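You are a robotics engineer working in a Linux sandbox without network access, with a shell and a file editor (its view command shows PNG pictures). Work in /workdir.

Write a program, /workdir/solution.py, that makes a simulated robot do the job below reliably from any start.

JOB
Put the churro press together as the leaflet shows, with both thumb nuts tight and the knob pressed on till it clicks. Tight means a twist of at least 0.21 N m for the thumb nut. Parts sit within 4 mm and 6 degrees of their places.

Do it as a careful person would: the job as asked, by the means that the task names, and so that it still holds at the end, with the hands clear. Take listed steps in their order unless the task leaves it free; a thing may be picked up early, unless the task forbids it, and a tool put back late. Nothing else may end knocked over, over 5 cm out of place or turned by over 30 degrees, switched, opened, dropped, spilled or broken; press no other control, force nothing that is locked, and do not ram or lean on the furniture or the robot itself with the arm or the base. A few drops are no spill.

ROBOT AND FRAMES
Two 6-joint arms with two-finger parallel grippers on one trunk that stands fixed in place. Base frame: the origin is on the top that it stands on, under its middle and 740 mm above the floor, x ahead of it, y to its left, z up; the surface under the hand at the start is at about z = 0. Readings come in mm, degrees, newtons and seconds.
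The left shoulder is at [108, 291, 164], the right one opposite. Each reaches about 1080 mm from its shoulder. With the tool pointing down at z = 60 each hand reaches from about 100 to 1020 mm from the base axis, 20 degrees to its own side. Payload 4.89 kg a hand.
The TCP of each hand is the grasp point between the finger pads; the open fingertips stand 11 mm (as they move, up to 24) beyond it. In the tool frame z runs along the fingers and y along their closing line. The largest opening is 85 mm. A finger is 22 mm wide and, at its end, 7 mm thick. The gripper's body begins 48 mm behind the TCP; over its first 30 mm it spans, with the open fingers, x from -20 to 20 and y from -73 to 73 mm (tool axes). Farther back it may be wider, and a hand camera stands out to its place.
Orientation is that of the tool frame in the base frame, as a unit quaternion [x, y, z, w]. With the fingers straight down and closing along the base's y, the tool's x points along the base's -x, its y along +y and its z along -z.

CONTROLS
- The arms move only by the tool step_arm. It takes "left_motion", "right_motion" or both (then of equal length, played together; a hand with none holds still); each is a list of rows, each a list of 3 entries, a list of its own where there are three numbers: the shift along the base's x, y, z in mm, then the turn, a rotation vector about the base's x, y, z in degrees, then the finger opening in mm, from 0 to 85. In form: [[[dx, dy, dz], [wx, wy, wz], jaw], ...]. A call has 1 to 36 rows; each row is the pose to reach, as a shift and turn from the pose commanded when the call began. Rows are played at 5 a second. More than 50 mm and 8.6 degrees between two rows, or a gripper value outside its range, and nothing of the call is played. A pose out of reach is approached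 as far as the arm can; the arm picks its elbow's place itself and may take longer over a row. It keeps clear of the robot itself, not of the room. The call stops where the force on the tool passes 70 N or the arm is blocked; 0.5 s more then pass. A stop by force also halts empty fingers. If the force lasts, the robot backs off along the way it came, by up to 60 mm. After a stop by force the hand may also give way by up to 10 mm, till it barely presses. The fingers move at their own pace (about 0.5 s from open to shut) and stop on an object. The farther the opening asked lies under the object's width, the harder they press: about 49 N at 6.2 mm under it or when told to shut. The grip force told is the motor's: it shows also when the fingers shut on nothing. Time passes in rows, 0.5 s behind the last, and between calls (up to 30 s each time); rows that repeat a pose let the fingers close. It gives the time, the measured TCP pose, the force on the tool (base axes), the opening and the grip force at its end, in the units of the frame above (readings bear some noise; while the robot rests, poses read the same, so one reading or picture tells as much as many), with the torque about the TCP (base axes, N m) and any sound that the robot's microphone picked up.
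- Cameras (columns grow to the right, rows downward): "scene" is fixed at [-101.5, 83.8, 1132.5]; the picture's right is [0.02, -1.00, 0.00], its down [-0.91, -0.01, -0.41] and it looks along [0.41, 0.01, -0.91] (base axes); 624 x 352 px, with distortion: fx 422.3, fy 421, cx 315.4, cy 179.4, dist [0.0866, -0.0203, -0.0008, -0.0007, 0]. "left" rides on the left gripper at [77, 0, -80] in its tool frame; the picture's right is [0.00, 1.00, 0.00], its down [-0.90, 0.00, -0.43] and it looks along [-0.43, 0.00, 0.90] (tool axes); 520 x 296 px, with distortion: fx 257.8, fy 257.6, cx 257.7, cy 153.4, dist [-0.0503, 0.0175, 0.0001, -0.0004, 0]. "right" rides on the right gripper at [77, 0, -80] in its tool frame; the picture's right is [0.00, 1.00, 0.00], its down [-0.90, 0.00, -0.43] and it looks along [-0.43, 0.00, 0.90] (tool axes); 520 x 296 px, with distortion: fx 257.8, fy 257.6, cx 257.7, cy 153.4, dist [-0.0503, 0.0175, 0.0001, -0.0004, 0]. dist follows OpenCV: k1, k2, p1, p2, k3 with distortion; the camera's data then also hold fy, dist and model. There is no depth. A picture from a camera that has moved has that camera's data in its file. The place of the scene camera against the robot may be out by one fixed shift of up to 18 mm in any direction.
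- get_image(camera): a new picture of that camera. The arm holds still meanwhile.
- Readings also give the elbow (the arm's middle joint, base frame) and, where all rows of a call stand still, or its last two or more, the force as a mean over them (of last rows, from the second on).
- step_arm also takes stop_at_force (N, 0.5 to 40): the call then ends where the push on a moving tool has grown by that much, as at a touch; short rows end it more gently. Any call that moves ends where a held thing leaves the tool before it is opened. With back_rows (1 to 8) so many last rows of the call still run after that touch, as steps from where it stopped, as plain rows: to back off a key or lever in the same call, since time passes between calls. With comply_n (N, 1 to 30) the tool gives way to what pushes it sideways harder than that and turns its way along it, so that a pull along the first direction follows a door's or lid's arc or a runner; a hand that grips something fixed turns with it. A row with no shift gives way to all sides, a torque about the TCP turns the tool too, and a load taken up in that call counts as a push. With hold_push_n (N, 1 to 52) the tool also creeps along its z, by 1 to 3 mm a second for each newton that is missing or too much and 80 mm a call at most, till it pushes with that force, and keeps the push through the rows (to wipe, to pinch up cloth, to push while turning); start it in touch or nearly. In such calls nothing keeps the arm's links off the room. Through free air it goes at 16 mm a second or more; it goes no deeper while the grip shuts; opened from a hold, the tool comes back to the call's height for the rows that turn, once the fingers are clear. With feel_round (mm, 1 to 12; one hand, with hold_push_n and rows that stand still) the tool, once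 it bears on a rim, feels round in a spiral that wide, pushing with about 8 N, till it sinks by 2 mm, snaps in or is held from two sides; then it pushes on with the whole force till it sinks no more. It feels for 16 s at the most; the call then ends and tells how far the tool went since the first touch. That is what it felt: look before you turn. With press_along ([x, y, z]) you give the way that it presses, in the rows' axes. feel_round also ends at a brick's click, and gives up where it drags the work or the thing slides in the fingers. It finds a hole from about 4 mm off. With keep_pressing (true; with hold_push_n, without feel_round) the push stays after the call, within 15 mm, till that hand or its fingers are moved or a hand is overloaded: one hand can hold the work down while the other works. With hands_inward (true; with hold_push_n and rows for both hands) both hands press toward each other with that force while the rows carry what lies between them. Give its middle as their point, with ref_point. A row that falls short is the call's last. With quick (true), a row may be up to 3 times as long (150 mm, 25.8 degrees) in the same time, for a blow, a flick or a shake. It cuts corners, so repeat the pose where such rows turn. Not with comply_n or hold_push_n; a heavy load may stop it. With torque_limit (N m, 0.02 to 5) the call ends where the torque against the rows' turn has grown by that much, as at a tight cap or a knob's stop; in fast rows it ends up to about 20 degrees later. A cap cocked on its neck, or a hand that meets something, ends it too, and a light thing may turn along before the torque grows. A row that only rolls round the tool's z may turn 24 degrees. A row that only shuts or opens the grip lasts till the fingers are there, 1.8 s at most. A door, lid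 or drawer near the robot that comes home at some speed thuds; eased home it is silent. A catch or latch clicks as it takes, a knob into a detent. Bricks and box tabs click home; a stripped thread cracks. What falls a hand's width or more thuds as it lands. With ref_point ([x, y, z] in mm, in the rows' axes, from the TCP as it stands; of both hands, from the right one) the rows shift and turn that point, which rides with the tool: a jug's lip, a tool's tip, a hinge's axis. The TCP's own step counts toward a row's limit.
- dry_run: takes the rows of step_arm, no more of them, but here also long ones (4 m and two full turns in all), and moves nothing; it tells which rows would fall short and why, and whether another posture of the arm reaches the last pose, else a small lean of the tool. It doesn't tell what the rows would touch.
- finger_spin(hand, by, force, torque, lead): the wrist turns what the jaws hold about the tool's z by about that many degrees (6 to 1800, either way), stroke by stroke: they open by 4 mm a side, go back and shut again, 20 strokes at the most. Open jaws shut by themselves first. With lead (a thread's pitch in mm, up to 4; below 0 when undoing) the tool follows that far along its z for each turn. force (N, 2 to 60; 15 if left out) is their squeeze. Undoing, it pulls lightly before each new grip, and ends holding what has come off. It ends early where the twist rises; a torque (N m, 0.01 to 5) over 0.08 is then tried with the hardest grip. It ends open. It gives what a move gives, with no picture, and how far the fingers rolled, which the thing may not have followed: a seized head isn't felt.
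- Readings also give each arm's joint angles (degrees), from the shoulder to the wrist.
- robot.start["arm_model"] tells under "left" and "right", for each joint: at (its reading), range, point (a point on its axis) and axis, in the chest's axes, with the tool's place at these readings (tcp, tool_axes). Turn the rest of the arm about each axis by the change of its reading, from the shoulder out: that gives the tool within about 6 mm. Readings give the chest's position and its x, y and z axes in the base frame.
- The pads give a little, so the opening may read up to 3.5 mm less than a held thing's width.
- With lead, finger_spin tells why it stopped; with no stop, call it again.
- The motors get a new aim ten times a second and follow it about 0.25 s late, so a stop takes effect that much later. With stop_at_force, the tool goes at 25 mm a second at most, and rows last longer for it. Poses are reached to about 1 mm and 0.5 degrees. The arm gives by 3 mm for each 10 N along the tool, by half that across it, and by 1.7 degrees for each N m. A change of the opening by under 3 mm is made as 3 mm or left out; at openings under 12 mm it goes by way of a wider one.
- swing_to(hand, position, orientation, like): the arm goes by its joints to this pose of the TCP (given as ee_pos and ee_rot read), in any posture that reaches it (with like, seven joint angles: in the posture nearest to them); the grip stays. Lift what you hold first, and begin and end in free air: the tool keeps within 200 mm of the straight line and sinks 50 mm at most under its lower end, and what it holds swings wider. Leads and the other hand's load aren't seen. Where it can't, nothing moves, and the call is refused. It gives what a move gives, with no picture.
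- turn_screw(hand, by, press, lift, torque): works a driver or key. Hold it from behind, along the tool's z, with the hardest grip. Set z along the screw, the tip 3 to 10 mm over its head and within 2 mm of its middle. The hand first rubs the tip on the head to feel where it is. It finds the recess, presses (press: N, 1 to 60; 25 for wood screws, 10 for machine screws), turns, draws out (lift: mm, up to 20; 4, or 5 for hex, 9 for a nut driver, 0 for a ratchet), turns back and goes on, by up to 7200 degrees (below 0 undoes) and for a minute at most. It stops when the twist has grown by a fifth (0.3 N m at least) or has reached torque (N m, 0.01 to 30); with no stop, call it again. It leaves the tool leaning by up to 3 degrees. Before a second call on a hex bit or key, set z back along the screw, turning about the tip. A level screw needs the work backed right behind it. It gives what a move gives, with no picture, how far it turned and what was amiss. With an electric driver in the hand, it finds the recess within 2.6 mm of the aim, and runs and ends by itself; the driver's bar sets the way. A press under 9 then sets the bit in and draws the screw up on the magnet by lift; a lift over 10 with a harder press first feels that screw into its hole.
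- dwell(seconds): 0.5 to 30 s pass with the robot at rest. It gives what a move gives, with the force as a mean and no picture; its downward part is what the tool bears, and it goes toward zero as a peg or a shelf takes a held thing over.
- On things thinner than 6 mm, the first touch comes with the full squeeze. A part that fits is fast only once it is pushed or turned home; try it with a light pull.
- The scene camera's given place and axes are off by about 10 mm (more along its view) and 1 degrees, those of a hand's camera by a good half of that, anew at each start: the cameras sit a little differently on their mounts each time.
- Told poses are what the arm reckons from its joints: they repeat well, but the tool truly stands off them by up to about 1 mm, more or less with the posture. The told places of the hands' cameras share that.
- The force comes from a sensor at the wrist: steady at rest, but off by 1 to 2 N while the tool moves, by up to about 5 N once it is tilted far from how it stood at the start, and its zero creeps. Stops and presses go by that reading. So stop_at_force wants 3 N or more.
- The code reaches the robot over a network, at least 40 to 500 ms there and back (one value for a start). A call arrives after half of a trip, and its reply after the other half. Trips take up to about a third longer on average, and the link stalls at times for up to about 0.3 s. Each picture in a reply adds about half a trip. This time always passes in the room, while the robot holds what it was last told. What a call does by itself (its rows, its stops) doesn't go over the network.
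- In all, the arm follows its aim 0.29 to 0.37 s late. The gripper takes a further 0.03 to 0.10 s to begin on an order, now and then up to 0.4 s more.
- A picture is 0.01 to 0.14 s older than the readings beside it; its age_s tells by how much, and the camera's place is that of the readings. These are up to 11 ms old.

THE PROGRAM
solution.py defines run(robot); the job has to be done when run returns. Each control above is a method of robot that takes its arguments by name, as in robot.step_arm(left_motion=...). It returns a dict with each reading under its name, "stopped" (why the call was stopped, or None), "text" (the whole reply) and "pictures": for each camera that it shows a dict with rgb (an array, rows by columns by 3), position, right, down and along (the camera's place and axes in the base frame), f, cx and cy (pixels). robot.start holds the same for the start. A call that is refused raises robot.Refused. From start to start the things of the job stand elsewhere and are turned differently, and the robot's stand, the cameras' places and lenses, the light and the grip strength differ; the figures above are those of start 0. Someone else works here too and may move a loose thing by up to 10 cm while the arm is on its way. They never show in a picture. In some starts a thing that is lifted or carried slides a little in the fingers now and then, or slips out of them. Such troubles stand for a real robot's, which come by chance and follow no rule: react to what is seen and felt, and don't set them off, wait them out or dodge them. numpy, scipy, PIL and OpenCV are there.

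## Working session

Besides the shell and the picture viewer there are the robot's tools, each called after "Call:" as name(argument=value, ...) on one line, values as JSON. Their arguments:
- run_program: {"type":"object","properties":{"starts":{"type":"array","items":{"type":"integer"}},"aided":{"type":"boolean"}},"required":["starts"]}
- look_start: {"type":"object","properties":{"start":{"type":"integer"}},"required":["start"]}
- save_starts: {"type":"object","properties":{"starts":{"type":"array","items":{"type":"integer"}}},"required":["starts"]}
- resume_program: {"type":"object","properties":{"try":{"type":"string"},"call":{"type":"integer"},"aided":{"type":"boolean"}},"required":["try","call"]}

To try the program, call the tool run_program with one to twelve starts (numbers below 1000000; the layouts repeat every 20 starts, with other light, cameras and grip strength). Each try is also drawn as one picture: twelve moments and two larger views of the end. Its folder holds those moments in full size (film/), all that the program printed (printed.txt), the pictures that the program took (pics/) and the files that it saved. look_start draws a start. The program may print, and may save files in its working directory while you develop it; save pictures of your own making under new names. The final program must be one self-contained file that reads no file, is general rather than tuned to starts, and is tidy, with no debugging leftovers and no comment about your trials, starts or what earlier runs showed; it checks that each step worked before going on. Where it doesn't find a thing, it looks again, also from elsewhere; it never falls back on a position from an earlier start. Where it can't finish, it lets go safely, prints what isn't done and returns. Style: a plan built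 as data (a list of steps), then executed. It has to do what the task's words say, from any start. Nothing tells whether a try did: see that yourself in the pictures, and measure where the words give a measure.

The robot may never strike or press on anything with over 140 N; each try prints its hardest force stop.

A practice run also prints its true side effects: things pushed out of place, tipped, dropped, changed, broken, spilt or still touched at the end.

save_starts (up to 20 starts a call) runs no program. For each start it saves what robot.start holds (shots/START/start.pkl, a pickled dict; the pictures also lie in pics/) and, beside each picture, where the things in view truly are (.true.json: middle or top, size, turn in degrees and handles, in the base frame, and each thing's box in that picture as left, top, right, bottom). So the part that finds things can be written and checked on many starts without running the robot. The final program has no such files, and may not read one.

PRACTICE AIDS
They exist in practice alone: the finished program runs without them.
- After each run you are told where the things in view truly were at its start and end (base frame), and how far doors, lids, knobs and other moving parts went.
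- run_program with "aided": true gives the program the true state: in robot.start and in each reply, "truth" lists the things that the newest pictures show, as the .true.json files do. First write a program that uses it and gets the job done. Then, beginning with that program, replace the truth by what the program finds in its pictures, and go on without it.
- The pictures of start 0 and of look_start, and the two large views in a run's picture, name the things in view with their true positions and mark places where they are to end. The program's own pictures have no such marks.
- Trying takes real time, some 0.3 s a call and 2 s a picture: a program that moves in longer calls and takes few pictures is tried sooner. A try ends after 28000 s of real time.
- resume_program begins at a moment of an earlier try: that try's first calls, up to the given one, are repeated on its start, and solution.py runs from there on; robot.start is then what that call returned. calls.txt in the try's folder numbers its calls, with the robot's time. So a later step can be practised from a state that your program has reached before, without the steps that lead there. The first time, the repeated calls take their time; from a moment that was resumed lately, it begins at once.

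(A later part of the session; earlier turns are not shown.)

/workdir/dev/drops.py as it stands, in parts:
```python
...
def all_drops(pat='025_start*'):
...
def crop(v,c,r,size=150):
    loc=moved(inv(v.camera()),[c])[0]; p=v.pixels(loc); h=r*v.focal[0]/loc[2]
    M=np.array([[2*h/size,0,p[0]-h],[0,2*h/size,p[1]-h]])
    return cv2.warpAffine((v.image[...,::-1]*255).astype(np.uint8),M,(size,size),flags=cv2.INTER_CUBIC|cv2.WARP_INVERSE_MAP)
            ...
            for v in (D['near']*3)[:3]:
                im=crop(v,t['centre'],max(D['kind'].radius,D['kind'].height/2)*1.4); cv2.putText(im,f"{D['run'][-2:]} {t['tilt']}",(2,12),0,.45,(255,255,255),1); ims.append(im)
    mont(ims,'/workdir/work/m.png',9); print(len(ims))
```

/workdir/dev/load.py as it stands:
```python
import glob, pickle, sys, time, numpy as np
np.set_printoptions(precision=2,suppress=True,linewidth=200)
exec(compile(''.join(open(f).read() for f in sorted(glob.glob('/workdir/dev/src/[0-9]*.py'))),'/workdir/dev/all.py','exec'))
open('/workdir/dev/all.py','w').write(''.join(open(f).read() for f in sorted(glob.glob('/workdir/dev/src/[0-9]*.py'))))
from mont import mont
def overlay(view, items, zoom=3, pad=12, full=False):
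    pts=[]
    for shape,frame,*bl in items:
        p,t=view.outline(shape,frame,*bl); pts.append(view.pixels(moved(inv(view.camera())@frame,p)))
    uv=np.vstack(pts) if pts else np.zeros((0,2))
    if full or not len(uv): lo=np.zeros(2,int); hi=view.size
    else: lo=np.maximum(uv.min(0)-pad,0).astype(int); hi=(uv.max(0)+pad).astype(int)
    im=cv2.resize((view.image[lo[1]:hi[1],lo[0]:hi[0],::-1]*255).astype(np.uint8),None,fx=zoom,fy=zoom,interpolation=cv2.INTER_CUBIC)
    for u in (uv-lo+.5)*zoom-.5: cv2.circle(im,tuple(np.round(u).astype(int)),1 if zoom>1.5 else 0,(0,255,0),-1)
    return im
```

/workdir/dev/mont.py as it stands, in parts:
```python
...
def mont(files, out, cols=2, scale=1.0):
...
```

```bash
cd /workdir/dev; cat mock.py; cat mockall.sh; echo -----; cat exlib.py; echo ----; cat tr.py
```

```text
from load import *
import load, traceback
SH={'star nozzle':NOZZLE,'press barrel':BARREL,'plunger':PLUNGER,'yoke bar':YOKE,'thumb nut':NUT,'plunger knob':KNOB,'wooden ring':RING}
L=pickle.load(open('/workdir/work/layouts.pkl','rb'))
class Robot:
    class Refused(Exception): pass
    def __init__(s,start):
        s.start=dict(start); s.state=dict(start); s.calls=0; s.rows=0; s.width={}; s.touch=None
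    def step_arm(s,**kw):
        h='left' if 'left_motion' in kw else 'right'; rows=kw[h+'_motion']; s.calls+=1; s.rows+=len(rows)
        assert 1<=len(rows)<=36
        p=np.zeros(3); r=Rotation.identity()
        for d,w,j in rows:
            q=Rotation.from_rotvec(w,degrees=True); a=(q*r.inv()).as_rotvec(degrees=True)
            roll=norm(np.subtract(d,p))<1 and norm(a[:2])<0.5
            assert norm(np.subtract(d,p))<=50 and (norm(a)<=8.6 or roll and norm(a)<24),(d,p,a)
            p=np.array(d); r=q
        st=dict(s.state); st[h+'_ee_pos']=np.add(st[h+'_ee_pos'],p); st[h+'_ee_rot']=(r*Rotation.from_quat(st[h+'_ee_rot'])).as_quat()
        st[h+'_grip_width']=max(rows[-1][2],s.width.get(h,0)); st['text']=''; st['stopped']=None
        s.state=st; return st
class Mock(Job):
    def __init__(s,n,jitter=0):
        s.lay=L[n]; super().__init__(Robot(s.lay['start'])); s.log=[]; s.pics=0; s.jitter=jitter; s.rng=np.random.default_rng(n+100*jitter)
    def look(s,arm): s.pics+=1
    def find_stand(s,views): s.stand.frame=s.lay['stand']
    def find_things(s,views):
        s.log.append(f'views{len(views)}')
        lf=[t for t in s.lay['T'] if t['name']=='leaflet']
        s.leaflet.frame=upright(*lf[0]['centre'][:2],0,lf[0]['yaw']) if lf else upright(-176,74,0,90)
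        for t in s.lay['T']:
            if t['name'] in SH:
                th=next(x for x in s.things if x.kind is SH[t['name']] and x.frame is None); th.frame=upright(*t['centre'][:2],0,t['yaw'])
    def calibrate_closely(s,arm):
        point=moved(s.stand.frame,(0,0,90)); d=310 if s.parts[2].fixed else 265
        v=s.look_from(arm,[s.aimed(arm,point,d,*l) for l in ((-100, 0), (-20, -20), (30, 10), (110, -10), (0, 0))]); s.log.append(f'cal{arm.hand[0]}{len(v)}'); arm.stand=s.stand.frame
    def sight(s,arm,thing,doubt):
        s.robot.width[arm.hand]=thing.kind.width; s.pics+=1; return None,None
    def check_lean(s,*a): pass
    def check_grip(s,arm): s.pics+=1
    def pick(s,thing,e):
        s.log.append(f'{thing.kind.name[:7]}:{e.arm.hand[0]}'+(f'/{e.slant}' if e.slant else '')+('P' if e.parking else '')); super().pick(thing,e)
    def let_go(s,arm,frame,fixed=False):
        s.robot.width[arm.hand]=0; super().let_go(arm,frame,fixed)
    def put_down(s,arm,goal):
        s.log.append(f'->{goal[:2,3].round()}')
        s.travel(arm, raised(arm.spot_for(goal @ inv(arm.grip)), 30)); arm.feel_to(arm.spot_for(goal @ inv(arm.grip))); s.let_go(arm,goal)
    def insert(s,arm,step,turn):
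        s.travel(arm, arm.spot_for(step.frame(arm.stand, step.hover, turn) @ inv(arm.grip)))
        arm.feel_to(arm.spot_for(step.frame(arm.stand, step.catches[-1], turn) @ inv(arm.grip))); return arm.stand
    def attempt(s,step):
        e=s.fetch(step); arm=e.arm
        turn = bearing(e.goal[:, 0]) - bearing(s.stand.frame[:, 0])
        s.insert(arm,step,turn); s.let_go(arm, step.frame(s.stand.frame, step.seat), fixed=True)
def go(n):
    t=time.time(); m=Mock(n)
    try:
        m.survey()
        for st in PLAN: m.carry_out(st)
        m.withdraw(); res='ok'
    except (GiveUp,Setback) as e: res=f'FAIL {e}'
    print(n,res,f'{time.time()-t:.0f}s calls{m.robot.calls} rows{m.robot.rows} pics{m.pics}',' '.join(m.log),flush=True); return m
if __name__=='__main__':
    for n in sys.argv[1:]: go(int(n))
cd /workdir/dev; export OMP_NUM_THREADS=1; (timeout 550 python mock.py 0 2 4 6 8 10 12 14 16 18 > /tmp/a.txt 2>&1 &  timeout 550 python mock.py 1 3 5 7 9 11 13 15 17 19 > /tmp/b.txt 2>&1; wait); cat /tmp/a.txt /tmp/b.txt | uniq -c | cut -c6-230
-----
import sys; sys.path.insert(0, '/workdir/dev')
from load import *
class Spy:
    def __init__(s, r): s.r=r; s.start=r.start; s.Refused=r.Refused; s.shots=[]; s.last=r.start; s.tag=''; s.truth=r.start.get('truth')
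    def __getattr__(s, name):
        def call(**kw):
            out=getattr(s.r,name)(**kw)
            if name=='get_image':
                c=kw['camera']; s.truth=out.get('truth')
                s.shots.append(dict(out['pictures'][c],cam=c,tag=s.tag,truth=s.truth,reading={k:v for k,v in s.last.items() if k!='pictures'}))
            elif name!='dry_run':
                s.last=out; h=kw.get('hand') or ('left' if 'left_motion' in kw else 'right')
                ex={k:v for k,v in out.items() if k not in ('stopped','text','t','truth','pictures') and not k.startswith(('left_','right_','chest','left joints','right joints','stopped in'))}
                print(f"  {out['t']} {name} {h[0]}",{k:v for k,v in kw.items() if 'motion' not in k} or '',out[h+'_ee_pos'],'F',out[h+'_contact_force'],'T',out[h+'_wrist_torque'],'w',out[h+'_grip_width'],out[h+'_grip_force'],(out['stopped'] or '')[:100],ex or '')
            return out
        return call
E={h:np.zeros(6) for h in ('left','right')}
def true(robot,name,near=None):
    T=[t for t in robot.truth if t['name']==name]
    if near is not None: T.sort(key=lambda t:norm(np.array(t['centre'][:2])-near[:2]))
    return T[0]
def calib(arm,stand):
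    V=[]
    for dy,pitch in ((-100,0),(-20,-20),(30,10),(110,-10),(0,0)):
        s=level(0,0,0,arm.heading(stand[:3,3])+dy,pitch); cam=hand_pose(s)@FLIP@MOUNTS[arm.hand]
        s[:3]=stand[:3,3]+(0,0,90)-cam[:3,3]-cam[:3,2]*265
        arm.go(s); V.append(arm.look(E))
    calibrate_roughly(V[:3]); st,q=calibrate(V,stand); print('CAL',E[arm.hand],st[:3,3],bearing(st[:,0]),q); return st
def pick(robot,arm,name,shape,top,width,tipz,yaw,near=None):
    robot.tag=name
    c=true(robot,name,near)['centre']; s=level(c[0],c[1],330,arm.yaw_within_reach(c,yaw))
    arm.go(shifted(arm.spot,330-arm.spot[2]),s); arm.set_jaw(min(85,width+24))
    z=tipz+fingertip(width)
    for h in (top+70,top+32):
        for k in range(3):
            arm.go(level(c[0],c[1],h,s[3])); v=arm.look(E); t=true(robot,name,c)
            far=norm(np.subtract(t['centre'][:2],c[:2]))>5; c=t['centre']
            if not far: break
            print('MOVED',c)
        T=[Target(v,shape,lambda u:upright(u[0],u[1],0,u[2]))]
        u=fit_edges(T,[c[0],c[1],t['yaw']],np.array([5,5,5])); print('FIT',name,u,c,t['yaw'],clarity(T,u)); c=u
    if shape is YOKE: s[3]+=wrapped(u[2]-s[3],180)
    arm.go(level(c[0],c[1],h,s[3])); arm.feel_down(z); arm.set_jaw(max(0,width-8)); arm.look(E)
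    arm.go(shifted(arm.spot,30),stride=10); arm.go(shifted(arm.spot,250),stride=30)
    return z
def inhand(v,shape,z,bl=()):
    base=v.tool@FLIP; pl=lambda u:base@pose(u[:3],u[3:])@pose((0,0,-z))
    T=[Target(v,shape,pl,bl)]
    u=best_guess(T,grid(spread(6,1.5),[0],spread(12,1.5),[0],spread(9,3),[0]),1.2)
    u=fit_edges(T,u,np.array([5,.5,10,.7,5,.7]),expected=np.zeros(6)); print('HELD',u,clarity(T,u))
    return pose(u[:3],u[3:])@pose((0,0,-z))
def bring(robot,arm,shape,z,stand,x,hover,yaw,bl=()):
    g=moved(stand,(x,0,0)); yaw=arm.yaw_within_reach(g,yaw)
    arm.go(level(g[0],g[1],max(arm.spot[2],270+z),arm.spot[3]) if False else shifted(arm.spot,max(0,270+z-arm.spot[2])),level(g[0],g[1],270+z,yaw),stride=30)
    arm.feel_down(hover+z); v=arm.look(E); H=inhand(v,shape,z)
    T=[Target(v,STAND,lambda u:stand@upright(*u),[(shape,v.tool@FLIP@H),*bl])]
    u=fit_edges(T,np.zeros(4),np.array([1,1,.3,.5]),(2,1.5)); print('STAND',u,clarity(T,u))
    st=stand@upright(*u/2)
    g=moved(st,(x,0,hover)); s=spot_of(upright(*g,yaw)@inv(H),yaw); print('AIM',s, s-arm.spot)
    arm.go(s); return s[2]-hover

def resumed(robot):
    st=pickle.load(open('/workdir/shots/0/start.pkl','rb'))
    for k,v in st.items():
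        if k not in robot.start and k!='pictures': robot.start[k]=v
    robot=Spy(robot)
    e,SL,SR=pickle.load(open('/workdir/dev/state0.pkl','rb')); E.update(e)
    return robot,Arm(robot,'left'),Arm(robot,'right'),SL,SR
----
import pickle,sys,glob
for d in sys.argv[1:]:
    S=pickle.load(open(f'/workdir/runs/{d}/shots.pkl','rb')); last={}
    for i,s in enumerate(S):
        for t in s['truth'] or ():
            if t.get('tilt',0)>3 and t['centre'][2]<120:
                k=(t['name'],t['tilt'],tuple(t['centre']))
                if k not in last: last[k]=1; print(d,i,{k:v for k,v in t.items() if k!='box'})
```

View /workdir/start0/pics/000_scene.png

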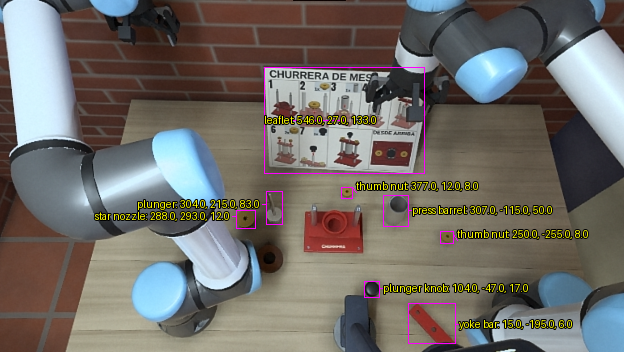

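```bash
cd /workdir/runs; for i in 1 3 4 5 6 7 10; do echo "== $i"; grep -n -B3 -i "slipped" 023_start$i/log.txt | cut -c1-220; done; cd ../dev; python tr.py 023_start1 023_start3 023_start4 023_start5 023_start6 023_start7 023_start10 | cut -c1-200
```

```text
== 1
203-CHECK_GRIP [ -0.9   0.  -90.1] y-0.0 l0.0 nominal -91.2 err [-0.7  0.3  1. ] tilt 0 yaw 29.0 
204-INSERT barrel onto the nozzle -145
205-  #101 247.1 l n20  [497.4, 367.4, 301.2] F [0.0, -0.2, -0.1] T [0.0, 0.02, 0.03] w 41.2 0.0 stopped in row 11 (left hand): the held thing left the tool; the comma {'heard': 'thud'}
206:barrel onto the nozzle: the barrel slipped out of the fingers
--
252-CHECK_GRIP [ -0.7  -0.  -90. ] y0.0 l0.0 nominal -91.2 err [-0.9 -0.2  1.5] tilt 0 yaw 3.0 
253-INSERT barrel onto the nozzle -145
254-  #121 282.1 l n16  [463.7, 400.8, 245.3] F [0.4, -0.1, 0.0] T [-0.01, 0.04, -0.02] w 41.2 0.1 stopped in row 4 (left hand): the held thing left the tool; the comman 
255:barrel onto the nozzle: the barrel slipped out of the fingers
--
343-CHECK_GRIP [  -0.6    0.  -154.5] y-0.0 l0.0 nominal -154.7 err [-0.3 -0.   1.1] tilt 0 yaw -34.0 
344-INSERT plunger into the barrel -45
345-  #165 367.1 r n11  [160.9, 110.5, 361.8] F [-0.2, -0.2, 0.0] T [0.03, -0.04, -0.02] w 0.0 21.2 stopped in row 6 (right hand): the held thing left the tool; the comma {'heard': 'thud'}
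346:plunger into the barrel: the plunger slipped out of the fingers
== 3
== 4
155-CHECK_GRIP [ -0.6   0.  -90.2] y-0.0 l0.1 nominal -91.2 err [-1.   0.2  1.2] tilt 0 yaw 61.0 
156-INSERT barrel onto the nozzle -145
157-  #70 148.4 l n21  [426.4, 467.7, 274.4] F [0.2, 0.4, 0.0] T [-0.08, 0.05, 0.01] w 41.7 0.1 stopped in row 4 (left hand): the held thing left the tool; the comman 
158:barrel onto the nozzle: the barrel slipped out of the fingers
== 5
151-CHECK_GRIP [ -0.1  -0.  -38.7] y-0.0 l0.0 nominal -38.2 err [-0.4 -1.1 -0.1] tilt 0 yaw -1.0 
152-INSERT nozzle into the cup, cone down -145
153-  #68 171.9 l n22  [372.0, 120.5, 248.0] F [1.5, 0.5, -0.3] T [-0.08, 0.24, 0.02] w 41.1 0.0 stopped in row 22 (left hand): the held thing left the tool; the comma {'heard': 'thud'}
154:nozzle into the cup, cone down: the nozzle slipped out of the fingers
== 6
109-  #44 117.0 r n1  [87.9, 202.3, 38.5] F [0.0, 0.0, 0.7] T [-0.01, -0.02, 0.01] w 74.1 0.0  
110-  #45 118.2 r n2  [88.0, 202.4, 38.5] F [-0.1, 0.0, 0.7] T [0.02, -0.12, 0.0] w 50.0 31.8  
111-  #46 120.2 r n7 {'stop_at_force': 15} [86.9, 201.8, 73.9] F [-0.1, 0.1, 0.0] T [-0.02, -0.02, -0.02] w 41.2 0.0 stopped in row 7 (right hand): the held thing left the tool; the comma 
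112:nozzle into the cup, cone down: the nozzle slipped out of the fingers
--
288-CHECK_GRIP [ -1.3   0.1 -90.6] y0.0 l0.4 nominal -91.2 err [-0.6  0.9  0.9] tilt 0 yaw 3.0 
289-INSERT barrel onto the nozzle -145
290-  #142 327.7 l n10  [309.8, 99.5, 276.2] F [0.4, 0.5, -0.1] T [-0.08, 0.07, 0.0] w 41.6 0.1 stopped in row 10 (left hand): the held thing left the tool; the comma {'heard': 'thud', 'hardest press of base, trunk or ar
291:barrel onto the nozzle: the barrel slipped out of the fingers
== 7
246-CHECK_GRIP [   0.4   -0.2 -156.2] y-0.0 l0.0 nominal -154.7 err [ 0.6  0.1 -0.9] tilt 0 yaw 148.0 
247-INSERT plunger into the barrel -135
248-  #119 297.1 l n24  [518.9, 233.6, 364.6] F [0.1, 0.1, -0.4] T [-0.02, 0.02, 0.0] w 0.0 32.4 stopped in row 17 (left hand): the held thing left the tool; the comma {'the right forearm leant on something, up to 20 N':
249:plunger into the barrel: the plunger slipped out of the fingers
== 10
156-CHECK_GRIP [ -0.9  -0.3 -90.8] y-0.0 l0.5 nominal -91.2 err [ 0.7 -0.6  1.1] tilt 0 yaw 177.0 
157-INSERT barrel onto the nozzle -35
158-  #71 167.5 r n20  [193.1, 21.2, 275.7] F [0.5, 0.7, 0.1] T [-0.12, 0.09, -0.01] w 40.8 0.1 stopped in row 10 (right hand): the held thing left the tool; the comm {'heard': 'thud'}
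159:barrel onto the nozzle: the barrel slipped out of the fingers
023_start1 55 {'name': 'plunger', 'centre': [240.0, 217.0, 14.0], 'size': [43.0, 43.0, 165.0], 'yaw': -39.0, 'tilt': 96, 'foot_top_z': [-17.0, 45.0]}
023_start4 25 {'name': 'press barrel', 'centre': [500.0, 510.0, 26.0], 'size': [51.0, 51.0, 100.0], 'yaw': 120.0, 'tilt': 90, 'foot_top_z': [-10.0, 61.0]}
023_start5 24 {'name': 'star nozzle', 'centre': [462.0, 31.0, 15.0], 'size': [50.0, 50.0, 23.0], 'yaw': 67.0, 'tilt': 45, 'foot_top_z': [-16.0, 46.0]}
023_start5 32 {'name': 'star nozzle', 'centre': [460.0, 32.0, 15.0], 'size': [50.0, 50.0, 23.0], 'yaw': 52.0, 'tilt': 45, 'foot_top_z': [-16.0, 46.0]}
023_start5 53 {'name': 'star nozzle', 'centre': [460.0, 31.0, 15.0], 'size': [50.0, 50.0, 23.0], 'yaw': 49.0, 'tilt': 45, 'foot_top_z': [-16.0, 46.0]}
023_start5 71 {'name': 'star nozzle', 'centre': [460.0, 31.0, 50.0], 'size': [50.0, 50.0, 23.0], 'yaw': 49.0, 'tilt': 44, 'foot_top_z': [19.0, 81.0]}
023_start5 72 {'name': 'star nozzle', 'centre': [361.0, -101.0, 39.0], 'size': [50.0, 50.0, 23.0], 'yaw': 28.0, 'tilt': 12, 'foot_top_z': [21.0, 58.0]}
023_start5 73 {'name': 'star nozzle', 'centre': [364.0, -114.0, 15.0], 'size': [50.0, 50.0, 23.0], 'yaw': 40.0, 'tilt': 45, 'foot_top_z': [-16.0, 46.0]}
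023_start6 43 {'name': 'press barrel', 'centre': [81.0, 115.0, 26.0], 'size': [51.0, 51.0, 100.0], 'yaw': 90.0, 'tilt': 90, 'foot_top_z': [-5.0, 57.0]}
023_start7 40 {'name': 'plunger', 'centre': [348.0, 586.0, 14.0], 'size': [43.0, 43.0, 165.0], 'yaw': 76.0, 'tilt': 96, 'foot_top_z': [-25.0, 53.0]}
023_start7 41 {'name': 'plunger', 'centre': [349.0, 588.0, 14.0], 'size': [43.0, 43.0, 165.0], 'yaw': 77.0, 'tilt': 96, 'foot_top_z': [-25.0, 53.0]}
023_start10 25 {'name': 'press barrel', 'centre': [222.0, 148.0, 26.0], 'size': [51.0, 51.0, 100.0], 'yaw': 163.0, 'tilt': 90, 'foot_top_z': [-9.0, 60.0]}
```

```bash
cd /workdir/runs; grep -v "pic \|REFINE \." 023_start2/log.txt | cut -c1-190 | head -150
```

```text
  #1 2.3 l n8  [298.8, 252.3, 439.6] F [0.4, 0.1, -0.2] T [0.02, 0.06, 0.0] w 85.3 0.1  
  #2 4.6 r n8  [329.9, -307.0, 439.4] F [0.3, -0.6, -0.2] T [0.08, 0.07, -0.04] w 85.3 0.0  
  #3 9.4 l n20  [299.7, 252.3, 439.9] F [0.5, 0.0, -0.5] T [0.02, 0.08, 0.01] w 85.3 0.1  
  #5 12.5 l n11  [299.3, 252.0, 440.3] F [0.3, -0.1, -0.1] T [0.03, 0.06, 0.01] w 85.3 0.1  
  #7 15.6 l n11  [299.2, 251.9, 440.0] F [0.4, -0.1, -0.1] T [0.02, 0.06, 0.01] w 85.3 0.0  
  #9 18.7 l n11  [298.5, 252.0, 439.7] F [0.3, -0.1, 0.1] T [0.03, 0.05, 0.01] w 85.3 0.0  
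  #11 21.8 l n11  [299.0, 252.4, 440.1] F [0.0, -0.1, -0.5] T [0.02, 0.0, 0.01] w 85.3 0.1  
  #13 26.7 r n20  [330.4, -307.6, 439.5] F [0.4, 0.3, -0.7] T [-0.04, 0.08, -0.01] w 85.3 0.0  
  #15 29.9 r n11  [330.1, -307.4, 441.1] F [0.1, -0.7, -0.5] T [0.1, 0.0, -0.03] w 85.3 0.0  
  #17 33.0 r n11  [330.1, -307.5, 440.0] F [-0.5, -0.7, -0.1] T [0.09, -0.07, -0.03] w 85.3 0.0  
  #19 36.1 r n11  [330.3, -307.0, 439.7] F [-0.2, -0.1, -0.1] T [0.0, -0.04, -0.01] w 85.3 0.0  
  #21 39.3 r n11  [330.3, -307.2, 440.0] F [0.0, 0.2, -0.1] T [-0.03, 0.01, -0.02] w 85.3 0.0  
CALIBRATE left 5 [ 2.4 -6.   0.5 -0.6 -0.9  0.1] [360.5  -0.6   0. ] y89.9 l0.0 merit 0.61 n665 
CALIBRATE right 5 [-0.8  4.8 -8.5  0.4 -0.3  0.3] [361.   -0.3   0.3] y89.8 l0.0 merit 0.67 n647 
FIND_THINGS 10 views
    - [360.5  -0.6   0. ] y89.9 l0.0
    - [632.6  90.    0. ] y94.0 l0.0
    wooden ring [281.4 169.7   0. ] y0.0 l0.0
    nozzle [415.4 187.6   0. ] y0.0 l0.0
    barrel [ 358.  -154.4    0. ] y0.0 l0.0
    plunger [458.4 286.1   0. ] y0.0 l0.0
    yoke [ 492.8 -194.1    0. ] y21.3 l0.0
    thumb nut [ 230.5 -215.4    0. ] y0.0 l0.0
    thumb nut [ 221.2 -136.5    0. ] y0.0 l0.0
    knob [ 354.  -445.8    0. ] y0.0 l0.0 [17s]
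PLAN nozzle left turn 345 slant 0 goal [360.5  -0.6  69.7] y-55.1 l0.0 park 0 
  #23 72.7 l n12  [388.8, 24.0, 249.3] F [0.4, -0.1, -0.4] T [0.03, 0.07, 0.0] w 85.3 0.1  
  #25 76.5 l n14  [370.8, -17.7, 253.1] F [0.0, -0.1, -1.1] T [0.1, 0.07, 0.03] w 85.3 0.0  
  #27 79.8 l n12  [297.0, 10.6, 241.2] F [0.4, -0.4, -0.3] T [0.07, 0.05, 0.01] w 85.3 0.0  
  #29 83.6 l n14  [358.3, -8.1, 253.2] F [0.0, 0.0, -0.1] T [0.01, 0.0, 0.0] w 85.3 0.0  
  #31 87.9 l n17  [331.6, 23.5, 250.1] F [0.3, -0.2, -0.5] T [0.06, 0.05, 0.02] w 85.3 0.1  
CALIBRATE left 5 [ 2.3 -6.   0.6 -0.6 -0.9  0.1] [360.5  -0.6   0.9] y89.9 l0.0 merit 0.66 n2008 
PLAN nozzle left turn 345 slant 0 goal [360.5  -0.6  69.7] y-55.1 l0.0 park 0 
  #33 92.0 l n2  [331.6, 23.5, 250.0] F [0.4, -0.2, -0.6] T [0.04, 0.07, 0.02] w 74.5 0.0  
  #34 94.3 l n8  [415.2, 188.2, 235.3] F [0.2, 0.0, -0.5] T [0.02, 0.02, 0.0] w 74.5 0.0  
REFINE nozzle [415.3 188.2   0. ] y0.0 l0.0 merit 0.73 n67 
SIGHT nozzle err [ 0.3  0.2 -0.5] tilt 0 yaw -24.0 
  #36 95.5 l n1  [415.0, 188.5, 235.0] F [-0.2, -0.2, -0.1] T [0.04, -0.03, 0.01] w 74.5 0.0  
  #37 103.4 l n36 {'stop_at_force': 6.0} [414.9, 188.3, 59.1] F [0.3, 0.1, 0.1] T [0.0, 0.05, 0.02] w 74.5 0.0  
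  #38 104.3 l n1 {'stop_at_force': 6.0} [415.0, 188.2, 53.7] F [0.6, 0.2, 0.3] T [-0.01, 0.08, 0.01] w 74.5 0.1  
REFINE nozzle [414.7 188.1   0. ] y0.0 l0.0 merit 0.79 n151 
SIGHT nozzle err [-0.3  0.1 -0.5] tilt 0 yaw -24.0 
REFINE nozzle [416.2 187.4  -0.8] y0.2 l9.1 merit 0.72 n149 
  #40 105.6 l n1  [413.9, 188.4, 53.9] F [0.4, -0.1, 0.1] T [0.02, 0.04, 0.02] w 74.5 0.0  
  #41 107.2 l n4 {'stop_at_force': 6.0} [414.6, 188.4, 38.3] F [0.2, 0.0, 0.4] T [0.01, 0.04, 0.01] w 74.5 0.1  
REFINE nozzle [414.2 187.9   0. ] y0.0 l0.0 merit 0.83 n166 
SIGHT nozzle err [-0.8 -0.1 -0.5] tilt 0 yaw -24.0 
  #43 108.3 l n1  [414.5, 188.3, 38.4] F [0.3, -0.1, 0.1] T [0.03, 0.05, 0.01] w 74.5 0.2  
  #44 110.5 l n2  [414.5, 188.4, 38.4] F [0.0, 0.0, 0.3] T [0.04, 0.01, 0.02] w 49.6 29.3  
  #45 112.6 l n7 {'stop_at_force': 15} [413.8, 188.5, 72.8] F [0.4, -0.2, -1.7] T [0.04, 0.06, 0.01] w 49.6 29.7  
REFINE nozzle [413.3 188.2  35.1] y-14.9 l0.5 merit 0.78 n144 
REFINE nozzle [413.5 188.1  34.9] y-14.9 l0.3 merit 0.78 n144 
CHECK_GRIP [ -0.4   0.  -37.8] y-0.0 l0.0 nominal -38.2 err [-0.8  0.7  0.5] tilt 0 yaw -24.0 
INSERT nozzle into the cup, cone down -145
  #47 116.1 l n12  [360.5, -0.8, 248.4] F [-0.1, 0.3, -1.8] T [-0.02, -0.01, 0.0] w 49.6 29.7  
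  #48 122.0 l n26 {'stop_at_force': 6.0} [361.2, -0.8, 118.8] F [0.0, 0.0, -0.9] T [0.02, 0.0, 0.02] w 49.6 29.2  
REFINE nozzle [360.5  -0.9  81.1] y-55.2 l0.4 merit 0.73 n144 
REFINE nozzle [362.1  -3.4  78.5] y-55.3 l9.6 merit 0.67 n140 
CHECK_GRIP [ -0.5  -0.1 -37.8] y-0.0 l0.0 nominal -38.2 err [-0.2  0.7  0.5] tilt 0 yaw -65.0 
REFINE stand [360.4  -1.1   0.7] y90.1 l0.0 merit 0.69 n397 
  #50 123.4 l n1  [361.2, -0.8, 119.0] F [0.3, -0.2, -0.8] T [0.05, 0.05, 0.02] w 49.6 29.6  
  #51 125.8 l n11 {'stop_at_force': 5} [361.1, -0.7, 109.6] F [0.1, -0.1, 0.7] T [0.02, 0.01, 0.02] w 49.6 29.7 stopped in row 9 (left hand): the force on the tool changed by as much 
INSERT bears at [360.7  -0.3  71.8] y-55.1 l0.1 stand [360.4  -0.8   0.8] y90.0 l0.0 
  #52 127.1 l n2  [361.1, -0.7, 109.5] F [0.3, 0.0, 0.3] T [0.02, 0.03, 0.01] w 61.9 0.2  
  #53 129.2 l n7 {'stop_at_force': 12} [361.1, -0.8, 144.5] F [0.3, -0.1, -0.2] T [0.04, 0.04, 0.0] w 61.9 0.0  
REFINE nozzle [360.3  -0.1  56.3] y89.9 l0.0 merit 0.94 n45 
Done: nozzle into the cup, cone down
  #55 130.8 l n2  [361.1, -0.8, 144.3] F [0.3, -0.5, -0.2] T [0.1, 0.05, 0.0] w 74.1 0.1  
  #56 132.9 l n7 {'stop_at_force': 12} [360.8, -0.5, 179.6] F [0.1, 0.2, -0.1] T [0.0, 0.02, -0.01] w 74.1 0.1  
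PLAN barrel left turn 315 slant 0 goal [360.5  -0.6  79. ] y-55.1 l0.0 park 0 
  #57 134.6 l n2  [360.7, -0.5, 179.7] F [0.1, -0.2, 0.0] T [0.04, 0.02, 0.0] w 74.1 0.0  
  #58 136.8 l n7  [357.7, -154.1, 234.6] F [0.0, 0.5, -0.2] T [-0.06, 0.0, 0.01] w 74.1 0.0  
REFINE barrel [ 357.9 -155.5    0. ] y0.0 l0.0 merit 0.56 n143 
SIGHT barrel err [ 0.9 -1.5  0. ] tilt 0 yaw 103.0 
  #60 137.9 l n1  [358.4, -154.9, 234.7] F [0.1, 0.9, 0.0] T [-0.1, 0.03, 0.0] w 74.1 0.1  
  #61 142.9 l n21 {'stop_at_force': 6.0} [358.0, -155.4, 131.7] F [0.1, 0.2, 0.6] T [-0.01, 0.01, 0.02] w 74.1 0.1  
REFINE barrel [ 357.8 -155.     0. ] y0.0 l0.0 merit 0.58 n217 
SIGHT barrel err [ 0.8 -1.   0. ] tilt 0 yaw 103.0 
  #63 144.0 l n1  [357.3, -154.1, 131.5] F [0.1, -0.3, -0.1] T [0.07, 0.02, 0.02] w 74.1 0.0  
  #64 146.5 l n9 {'stop_at_force': 6.0} [357.7, -154.0, 91.4] F [0.1, 0.0, 0.4] T [0.03, 0.02, 0.02] w 74.1 0.0  
REFINE barrel [ 357.8 -155.3    0. ] y0.0 l0.0 merit 0.50 n224 
SIGHT barrel err [ 0.8 -1.3  0. ] tilt 0 yaw 103.0 
  #66 147.7 l n1  [357.2, -154.8, 91.3] F [0.3, 0.1, 0.5] T [0.0, 0.05, 0.01] w 74.1 0.0  
  #67 149.0 l n2  [357.1, -154.9, 91.5] F [0.8, 0.2, 0.9] T [0.0, 0.11, 0.01] w 50.3 25.2  
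  #68 151.1 l n7 {'stop_at_force': 15} [357.7, -155.0, 126.0] F [0.5, 0.0, -1.8] T [0.02, 0.07, 0.02] w 50.3 25.8  
REFINE barrel [ 357.6 -154.5   36.1] y-45.0 l0.0 merit 0.61 n174 
REFINE barrel [ 357.4 -154.8   36.4] y-45.0 l0.0 merit 0.61 n175 
CHECK_GRIP [ -0.8  -0.4 -89.8] y0.0 l0.3 nominal -91.2 err [-1.   0.6  2.2] tilt 0 yaw 103.0 
INSERT barrel onto the nozzle -145
  #70 156.4 l n20  [361.1, -1.0, 301.2] F [0.1, 0.4, -1.4] T [-0.05, 0.02, 0.0] w 50.3 25.7  
  #71 162.0 l n24 {'stop_at_force': 6.0} [360.8, -0.9, 184.6] F [0.0, -0.3, -1.2] T [0.06, 0.01, 0.01] w 50.3 26.0  
REFINE barrel [360.   -0.4  95.2] y-54.8 l0.0 merit 0.80 n176 
REFINE barrel [356.9   2.6  93.6] y-54.8 l2.7 merit 0.78 n181 
CHECK_GRIP [ -1.   -0.3 -89.5] y0.0 l0.3 nominal -91.2 err [-0.9  1.   2.1] tilt 0 yaw 93.0 
REFINE stand [360.6  -0.6   0.5] y90.2 l0.0 merit 0.63 n307 
  #73 163.3 l n1  [361.8, -1.2, 184.2] F [-0.1, 0.0, -1.1] T [0.03, -0.02, 0.02] w 50.3 26.0  
  #74 167.4 l n19 {'stop_at_force': 5} [361.1, -0.9, 170.5] F [0.2, 0.2, 0.6] T [0.01, 0.04, 0.03] w 50.3 25.9 stopped in row 17 (left hand): the force on the tool changed by as muc 
INSERT bears at [360.3  -0.1  81. ] y-54.8 l0.2 stand [360.5  -0.6   0.7] y90.1 l0.0 
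  #75 168.7 l n2  [361.1, -0.9, 170.4] F [0.3, 0.1, 0.5] T [0.02, 0.04, 0.02] w 61.5 0.1  
  #76 170.8 l n7 {'stop_at_force': 12} [361.1, -0.9, 205.8] F [0.1, 0.1, -0.5] T [-0.01, 0.02, 0.01] w 61.5 0.1  
REFINE barrel [360.7  -0.5  80. ] y89.9 l0.0 merit 0.83 n189 
Done: barrel onto the nozzle
  #78 172.3 l n2  [361.1, -0.9, 205.6] F [0.0, 0.1, -0.6] T [0.0, 0.0, 0.01] w 73.4 0.0  
  #79 174.5 l n7 {'stop_at_force': 12} [361.2, -0.9, 240.7] F [-0.2, 0.0, -0.5] T [0.02, -0.02, 0.0] w 73.4 0.0  
PLAN plunger left turn 0 slant 0 goal [360.5  -0.6  79. ] y-45.1 l0.0 park 0 
  #80 176.5 l n2  [361.2, -1.0, 240.6] F [-0.2, 0.0, -0.6] T [0.04, -0.01, 0.0] w 33.7 0.0  
  #81 179.7 l n12  [458.2, 286.9, 235.1] F [0.0, -0.3, -0.3] T [0.07, -0.01, 0.01] w 33.7 0.0  
REFINE plunger [458.1 286.5   0. ] y0.0 l0.0 merit 0.67 n120 
SIGHT plunger err [ 0.1 -0.5 -0.5] tilt 0 yaw -166.0 
  #83 180.8 l n1  [458.1, 286.5, 235.1] F [0.3, -0.5, -0.4] T [0.09, 0.03, 0.01] w 33.7 0.0  
  #84 183.2 l n8 {'stop_at_force': 6.0} [458.4, 286.6, 199.3] F [-0.4, 0.0, 0.1] T [0.02, -0.06, 0.0] w 33.7 0.1  
REFINE plunger [457.6 286.6   0. ] y0.0 l0.0 merit 0.66 n135 
SIGHT plunger err [-0.4 -0.4 -0.5] tilt 0 yaw -166.0 
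  #86 184.3 l n1  [457.6, 286.6, 199.4] F [0.2, -0.3, 0.2] T [0.07, 0.02, 0.01] w 33.7 0.0  
  #87 186.8 l n9 {'stop_at_force': 6.0} [457.4, 286.7, 154.9] F [-0.1, -0.4, 0.4] T [0.1, -0.02, 0.01] w 33.7 0.1  
REFINE plunger [457.6 286.5   0. ] y0.0 l0.0 merit 0.76 n155 
SIGHT plunger err [-0.4 -0.5 -0.5] tilt 0 yaw -166.0 
  #89 188.0 l n1  [457.3, 286.7, 155.0] F [-0.3, -0.6, 0.3] T [0.11, -0.04, 0.03] w 33.7 0.0  
  #90 189.3 l n2  [457.2, 286.7, 155.0] F [-0.2, -0.4, 0.2] T [0.07, 0.04, 0.02] w 9.9 29.9  
  #91 191.4 l n7 {'stop_at_force': 15} [457.1, 287.0, 190.0] F [0.0, -0.1, -1.6] T [0.04, 0.0, 0.01] w 9.9 30.0  
REFINE plunger [457.8 286.2  36.1] y0.4 l0.4 merit 0.75 n125 
REFINE plunger [458.1 286.2  36. ] y0.4 l1.2 merit 0.75 n126 
CHECK_GRIP [   0.2   -0.1 -153.7] y-0.0 l0.0 nominal -154.7 err [-0.6 -0.3  1.8] tilt 0 yaw -166.0 
INSERT plunger into the barrel -135
  #93 195.7 l n16  [360.2, 0.0, 389.3] F [0.1, 0.6, -0.8] T [-0.05, 0.01, -0.01] w 9.9 29.7  
  #94 198.5 l n10 {'stop_at_force': 6.0} [360.8, 0.1, 341.6] F [0.0, 0.0, -0.6] T [0.02, 0.01, 0.02] w 9.9 29.9  
REFINE plunger [360.6   0.5 188.4] y-45.2 l0.0 merit 0.72 n125 
REFINE plunger [361.1   0.  188. ] y-45.2 l3.5 merit 0.66 n133 
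CHECK_GRIP [  -0.1    0.  -153. ] y0.0 l0.0 nominal -154.7 err [-0.4  0.5  2.1] tilt 0 yaw 149.0 
REFINE stand [361.3  -0.5   0.8] y90.1 l0.0 merit 0.53 n232 
  #96 199.8 l n1  [360.8, 0.1, 341.7] F [0.0, -0.2, -0.5] T [0.04, 0.01, 0.01] w 9.9 29.7  
  #97 207.7 l n36 {'stop_at_force': 5} [361.0, -0.3, 234.1] F [-0.4, 0.6, 2.7] T [0.0, 0.02, 0.02] w 9.9 29.8  
  #98 209.0 l n4 {'stop_at_force': 5} [361.0, -0.3, 234.1] F [0.1, 0.2, 0.5] T [-0.01, 0.0, 0.01] w 9.9 30.2 stopped in row 4 (left hand): the force on the tool changed by as much 
INSERT bears at [360.6   0.6  81.1] y-45.0 l0.3 stand [360.9  -0.5   0.9] y90.0 l0.0 
  #99 210.3 l n2  [361.0, -0.3, 234.1] F [-0.3, 0.2, 0.2] T [-0.01, -0.04, 0.01] w 22.1 0.1  
  #100 213.1 l n10 {'stop_at_force': 12} [360.8, -0.2, 279.3] F [0.0, -0.1, -0.4] T [0.02, 0.0, 0.0] w 22.1 0.1  
REFINE plunger [360.8  -0.3  79.7] y89.9 l0.0 merit 0.37 n69 
Done: plunger into the barrel
PLAN yoke right turn 0 slant 0 goal [360.5  -0.6 179. ] y89.9 l0.0 park 11 
  #102 217.1 l n11  [113.6, 203.3, 359.0] F [0.3, -0.1, -0.5] T [0.05, 0.04, 0.02] w 22.1 0.0  
  #103 221.2 r n17  [332.8, 49.6, 291.2] F [0.3, -0.4, -0.7] T [0.06, 0.06, -0.01] w 85.3 0.2  
  #105 225.0 r n14  [376.4, 4.8, 299.3] F [0.0, -0.1, 0.0] T [-0.02, 0.04, -0.04] w 85.3 0.0  
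  #107 228.3 r n12  [328.5, -85.2, 278.2] F [0.2, 0.1, -0.5] T [-0.01, 0.02, -0.02] w 85.3 0.0  
  #109 232.0 r n14  [377.8, -10.9, 298.4] F [0.3, -0.8, -0.2] T [0.12, 0.03, -0.01] w 85.3 0.0  
  #111 236.4 r n17  [317.0, -36.6, 292.1] F [0.0, -0.1, -0.2] T [0.01, 0.0, -0.03] w 85.3 0.0  
CALIBRATE right 5 [-1.   4.8 -8.5  0.3 -0.2  0.2] [360.3  -0.4   0.9] y90.0 l0.0 merit 0.64 n1141 
PLAN yoke right turn 0 slant 0 goal [360.5  -0.6 179. ] y89.9 l0.0 park 0 
  #113 239.9 r n2  [317.0, -36.5, 292.0] F [0.0, 0.3, -0.4] T [-0.04, 0.01, -0.03] w 56.1 0.2  
  #114 242.3 r n8  [493.3, -194.2, 235.1] F [-0.3, -0.3, -1.0] T [0.0, -0.04, -0.01] w 56.1 0.1  
REFINE yoke [ 492.7 -193.5    0. ] y21.5 l0.0 merit 0.90 n98 
```

```bash
cd /workdir/dev; export OMP_NUM_THREADS=1; cat > d3.py <<'E'
from drops import *
ims=[]
for D in all_drops():
    t=D['truth']; print(D['run'],D['name'],t['tilt'],t['centre'],t['yaw'],len(D['far']),len(D['near']))
    if D['name'] in('nozzle','knob','thumb nut') and t['tilt']>3 and D['near']:
        for v in (D['near']*3)[:2]:
            im=crop(v,t['centre'],max(D['kind'].radius,D['kind'].height/2)*1.4,160); cv2.putText(im,f"{D['run'][-2:]} {t['tilt']}",(2,12),0,.45,(255,255,255),1); ims.append(im)
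mont(ims,'/workdir/work/m.png',8)
E
python d3.py | awk '{printf "%s | ", $0} NR%2==0{print ""}'
```

```text
025_start10 plunger 96 [212.0, 274.0, 14.0] 51.0 3 1 | 025_start10 barrel 0 [181.0, 111.0, 50.0] 172.0 3 3 | 
025_start10 thumb nut 0 [162.0, -183.0, 8.0] -90.0 3 3 | 025_start10 knob 65 [326.0, -599.0, 16.0] 167.0 3 3 | 
025_start10 thumb nut 0 [416.0, -156.0, 8.0] -140.0 3 2 | 025_start10 yoke 180 [360.0, -328.0, 6.0] -3.0 3 3 | 
025_start12 plunger 0 [440.0, 253.0, 83.0] 21.0 3 3 | 025_start12 barrel 0 [482.0, 172.0, 50.0] -138.0 3 3 | 
025_start12 yoke 0 [194.0, 117.0, 6.0] -70.0 2 3 | 025_start12 thumb nut 0 [263.0, -155.0, 8.0] 59.0 3 3 | 
025_start12 thumb nut 180 [494.0, -26.0, 8.0] 146.0 3 3 | 025_start12 nozzle 45 [399.0, 350.0, 15.0] 130.0 3 3 | 
025_start12 knob 180 [492.0, -216.0, 17.0] -171.0 3 3 | 025_start14 plunger 0 [160.0, 139.0, 83.0] 45.0 2 3 | 
025_start14 barrel 90 [507.0, 225.0, 26.0] 68.0 3 3 | 025_start14 nozzle 0 [478.0, 179.0, 12.0] 93.0 3 3 | 
025_start14 yoke 0 [538.0, -296.0, 6.0] -155.0 3 3 | 025_start14 knob 180 [523.0, -214.0, 17.0] 44.0 3 3 | 
025_start14 thumb nut 0 [380.0, -155.0, 8.0] -109.0 3 3 | 025_start14 thumb nut 0 [243.0, 70.0, 8.0] -139.0 3 3 | 
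025_start15 plunger 0 [442.0, 201.0, 83.0] 93.0 3 3 | 025_start15 barrel 0 [258.0, 285.0, 50.0] -85.0 3 3 | 
025_start15 knob 180 [310.0, -167.0, 17.0] -40.0 3 3 | 025_start15 yoke 90 [165.0, 44.0, 16.0] -33.0 2 3 | 
025_start15 nozzle 0 [374.0, -159.0, 12.0] -23.0 3 3 | 025_start15 thumb nut 0 [331.0, -326.0, 8.0] 117.0 3 3 | 
025_start15 thumb nut 0 [161.0, -120.0, 8.0] 112.0 3 3 | 025_start18 plunger 96 [252.0, 291.0, 14.0] -90.0 3 3 | 
025_start18 barrel 90 [165.0, 29.0, 26.0] 14.0 3 3 | 025_start18 nozzle 90 [518.0, 219.0, 24.0] 7.0 3 3 | 
025_start18 knob 65 [370.0, -252.0, 16.0] -80.0 3 3 | 025_start18 thumb nut 0 [105.0, -125.0, 8.0] -119.0 2 3 | 
025_start18 thumb nut 180 [316.0, -212.0, 8.0] 24.0 3 3 | 025_start19 plunger 96 [214.0, 349.0, 14.0] -111.0 3 1 | 
025_start19 barrel 90 [280.0, 216.0, 26.0] 139.0 3 3 | 025_start19 knob 180 [203.0, -397.0, 17.0] -72.0 3 0 | 
025_start19 nozzle 45 [464.0, 266.0, 15.0] -69.0 3 3 | 025_start19 thumb nut 0 [339.0, -200.0, 8.0] -118.0 3 3 | 
025_start19 thumb nut 0 [174.0, -167.0, 8.0] 86.0 3 3 | /025_start2 plunger 0 [361.0, 280.0, 83.0] -167.0 3 3 | 
/025_start2 barrel 90 [280.0, -153.0, 26.0] 16.0 3 3 | /025_start4 plunger 0 [480.0, 210.0, 83.0] -133.0 3 3 | 
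/025_start4 barrel 0 [361.0, 290.0, 50.0] 35.0 3 3 | /025_start4 yoke 0 [192.0, -316.0, 6.0] -178.0 3 1 | 
/025_start4 thumb nut 0 [239.0, -110.0, 8.0] -19.0 3 3 | /025_start4 nozzle 0 [243.0, 123.0, 12.0] -93.0 3 3 | 
/025_start4 thumb nut 0 [479.0, -110.0, 8.0] -99.0 3 3 | /025_start4 knob 180 [370.0, -319.0, 17.0] -23.0 3 3 | 
/025_start8 plunger 0 [380.0, 170.0, 83.0] 86.0 3 3 | /025_start8 barrel 0 [380.0, -70.0, 50.0] 120.0 3 3 | 
/025_start8 thumb nut 180 [584.0, -291.0, 8.0] -79.0 3 3 | /025_start8 knob 180 [279.0, -160.0, 17.0] 100.0 3 3 | 
/025_start8 thumb nut 0 [342.0, -272.0, 8.0] 83.0 3 3 | /025_start8 yoke 180 [467.0, -274.0, 6.0] -175.0 3 3 | 
/025_start8 nozzle 0 [340.0, 290.0, 12.0] -134.0 3 3 | /025_start9 plunger 96 [284.0, 261.0, 14.0] -34.0 3 3 | 
/025_start9 barrel 90 [200.0, 200.0, 25.0] 56.0 3 3 | /025_start9 thumb nut 0 [371.0, -207.0, 8.0] 97.0 3 3 | 
/025_start9 thumb nut 0 [366.0, -70.0, 8.0] 79.0 3 3 | /025_start9 nozzle 0 [429.0, 129.0, 12.0] -154.0 3 3 | 
/025_start9 knob 65 [184.0, -6.0, 16.0] -58.0 3 3 | 
```

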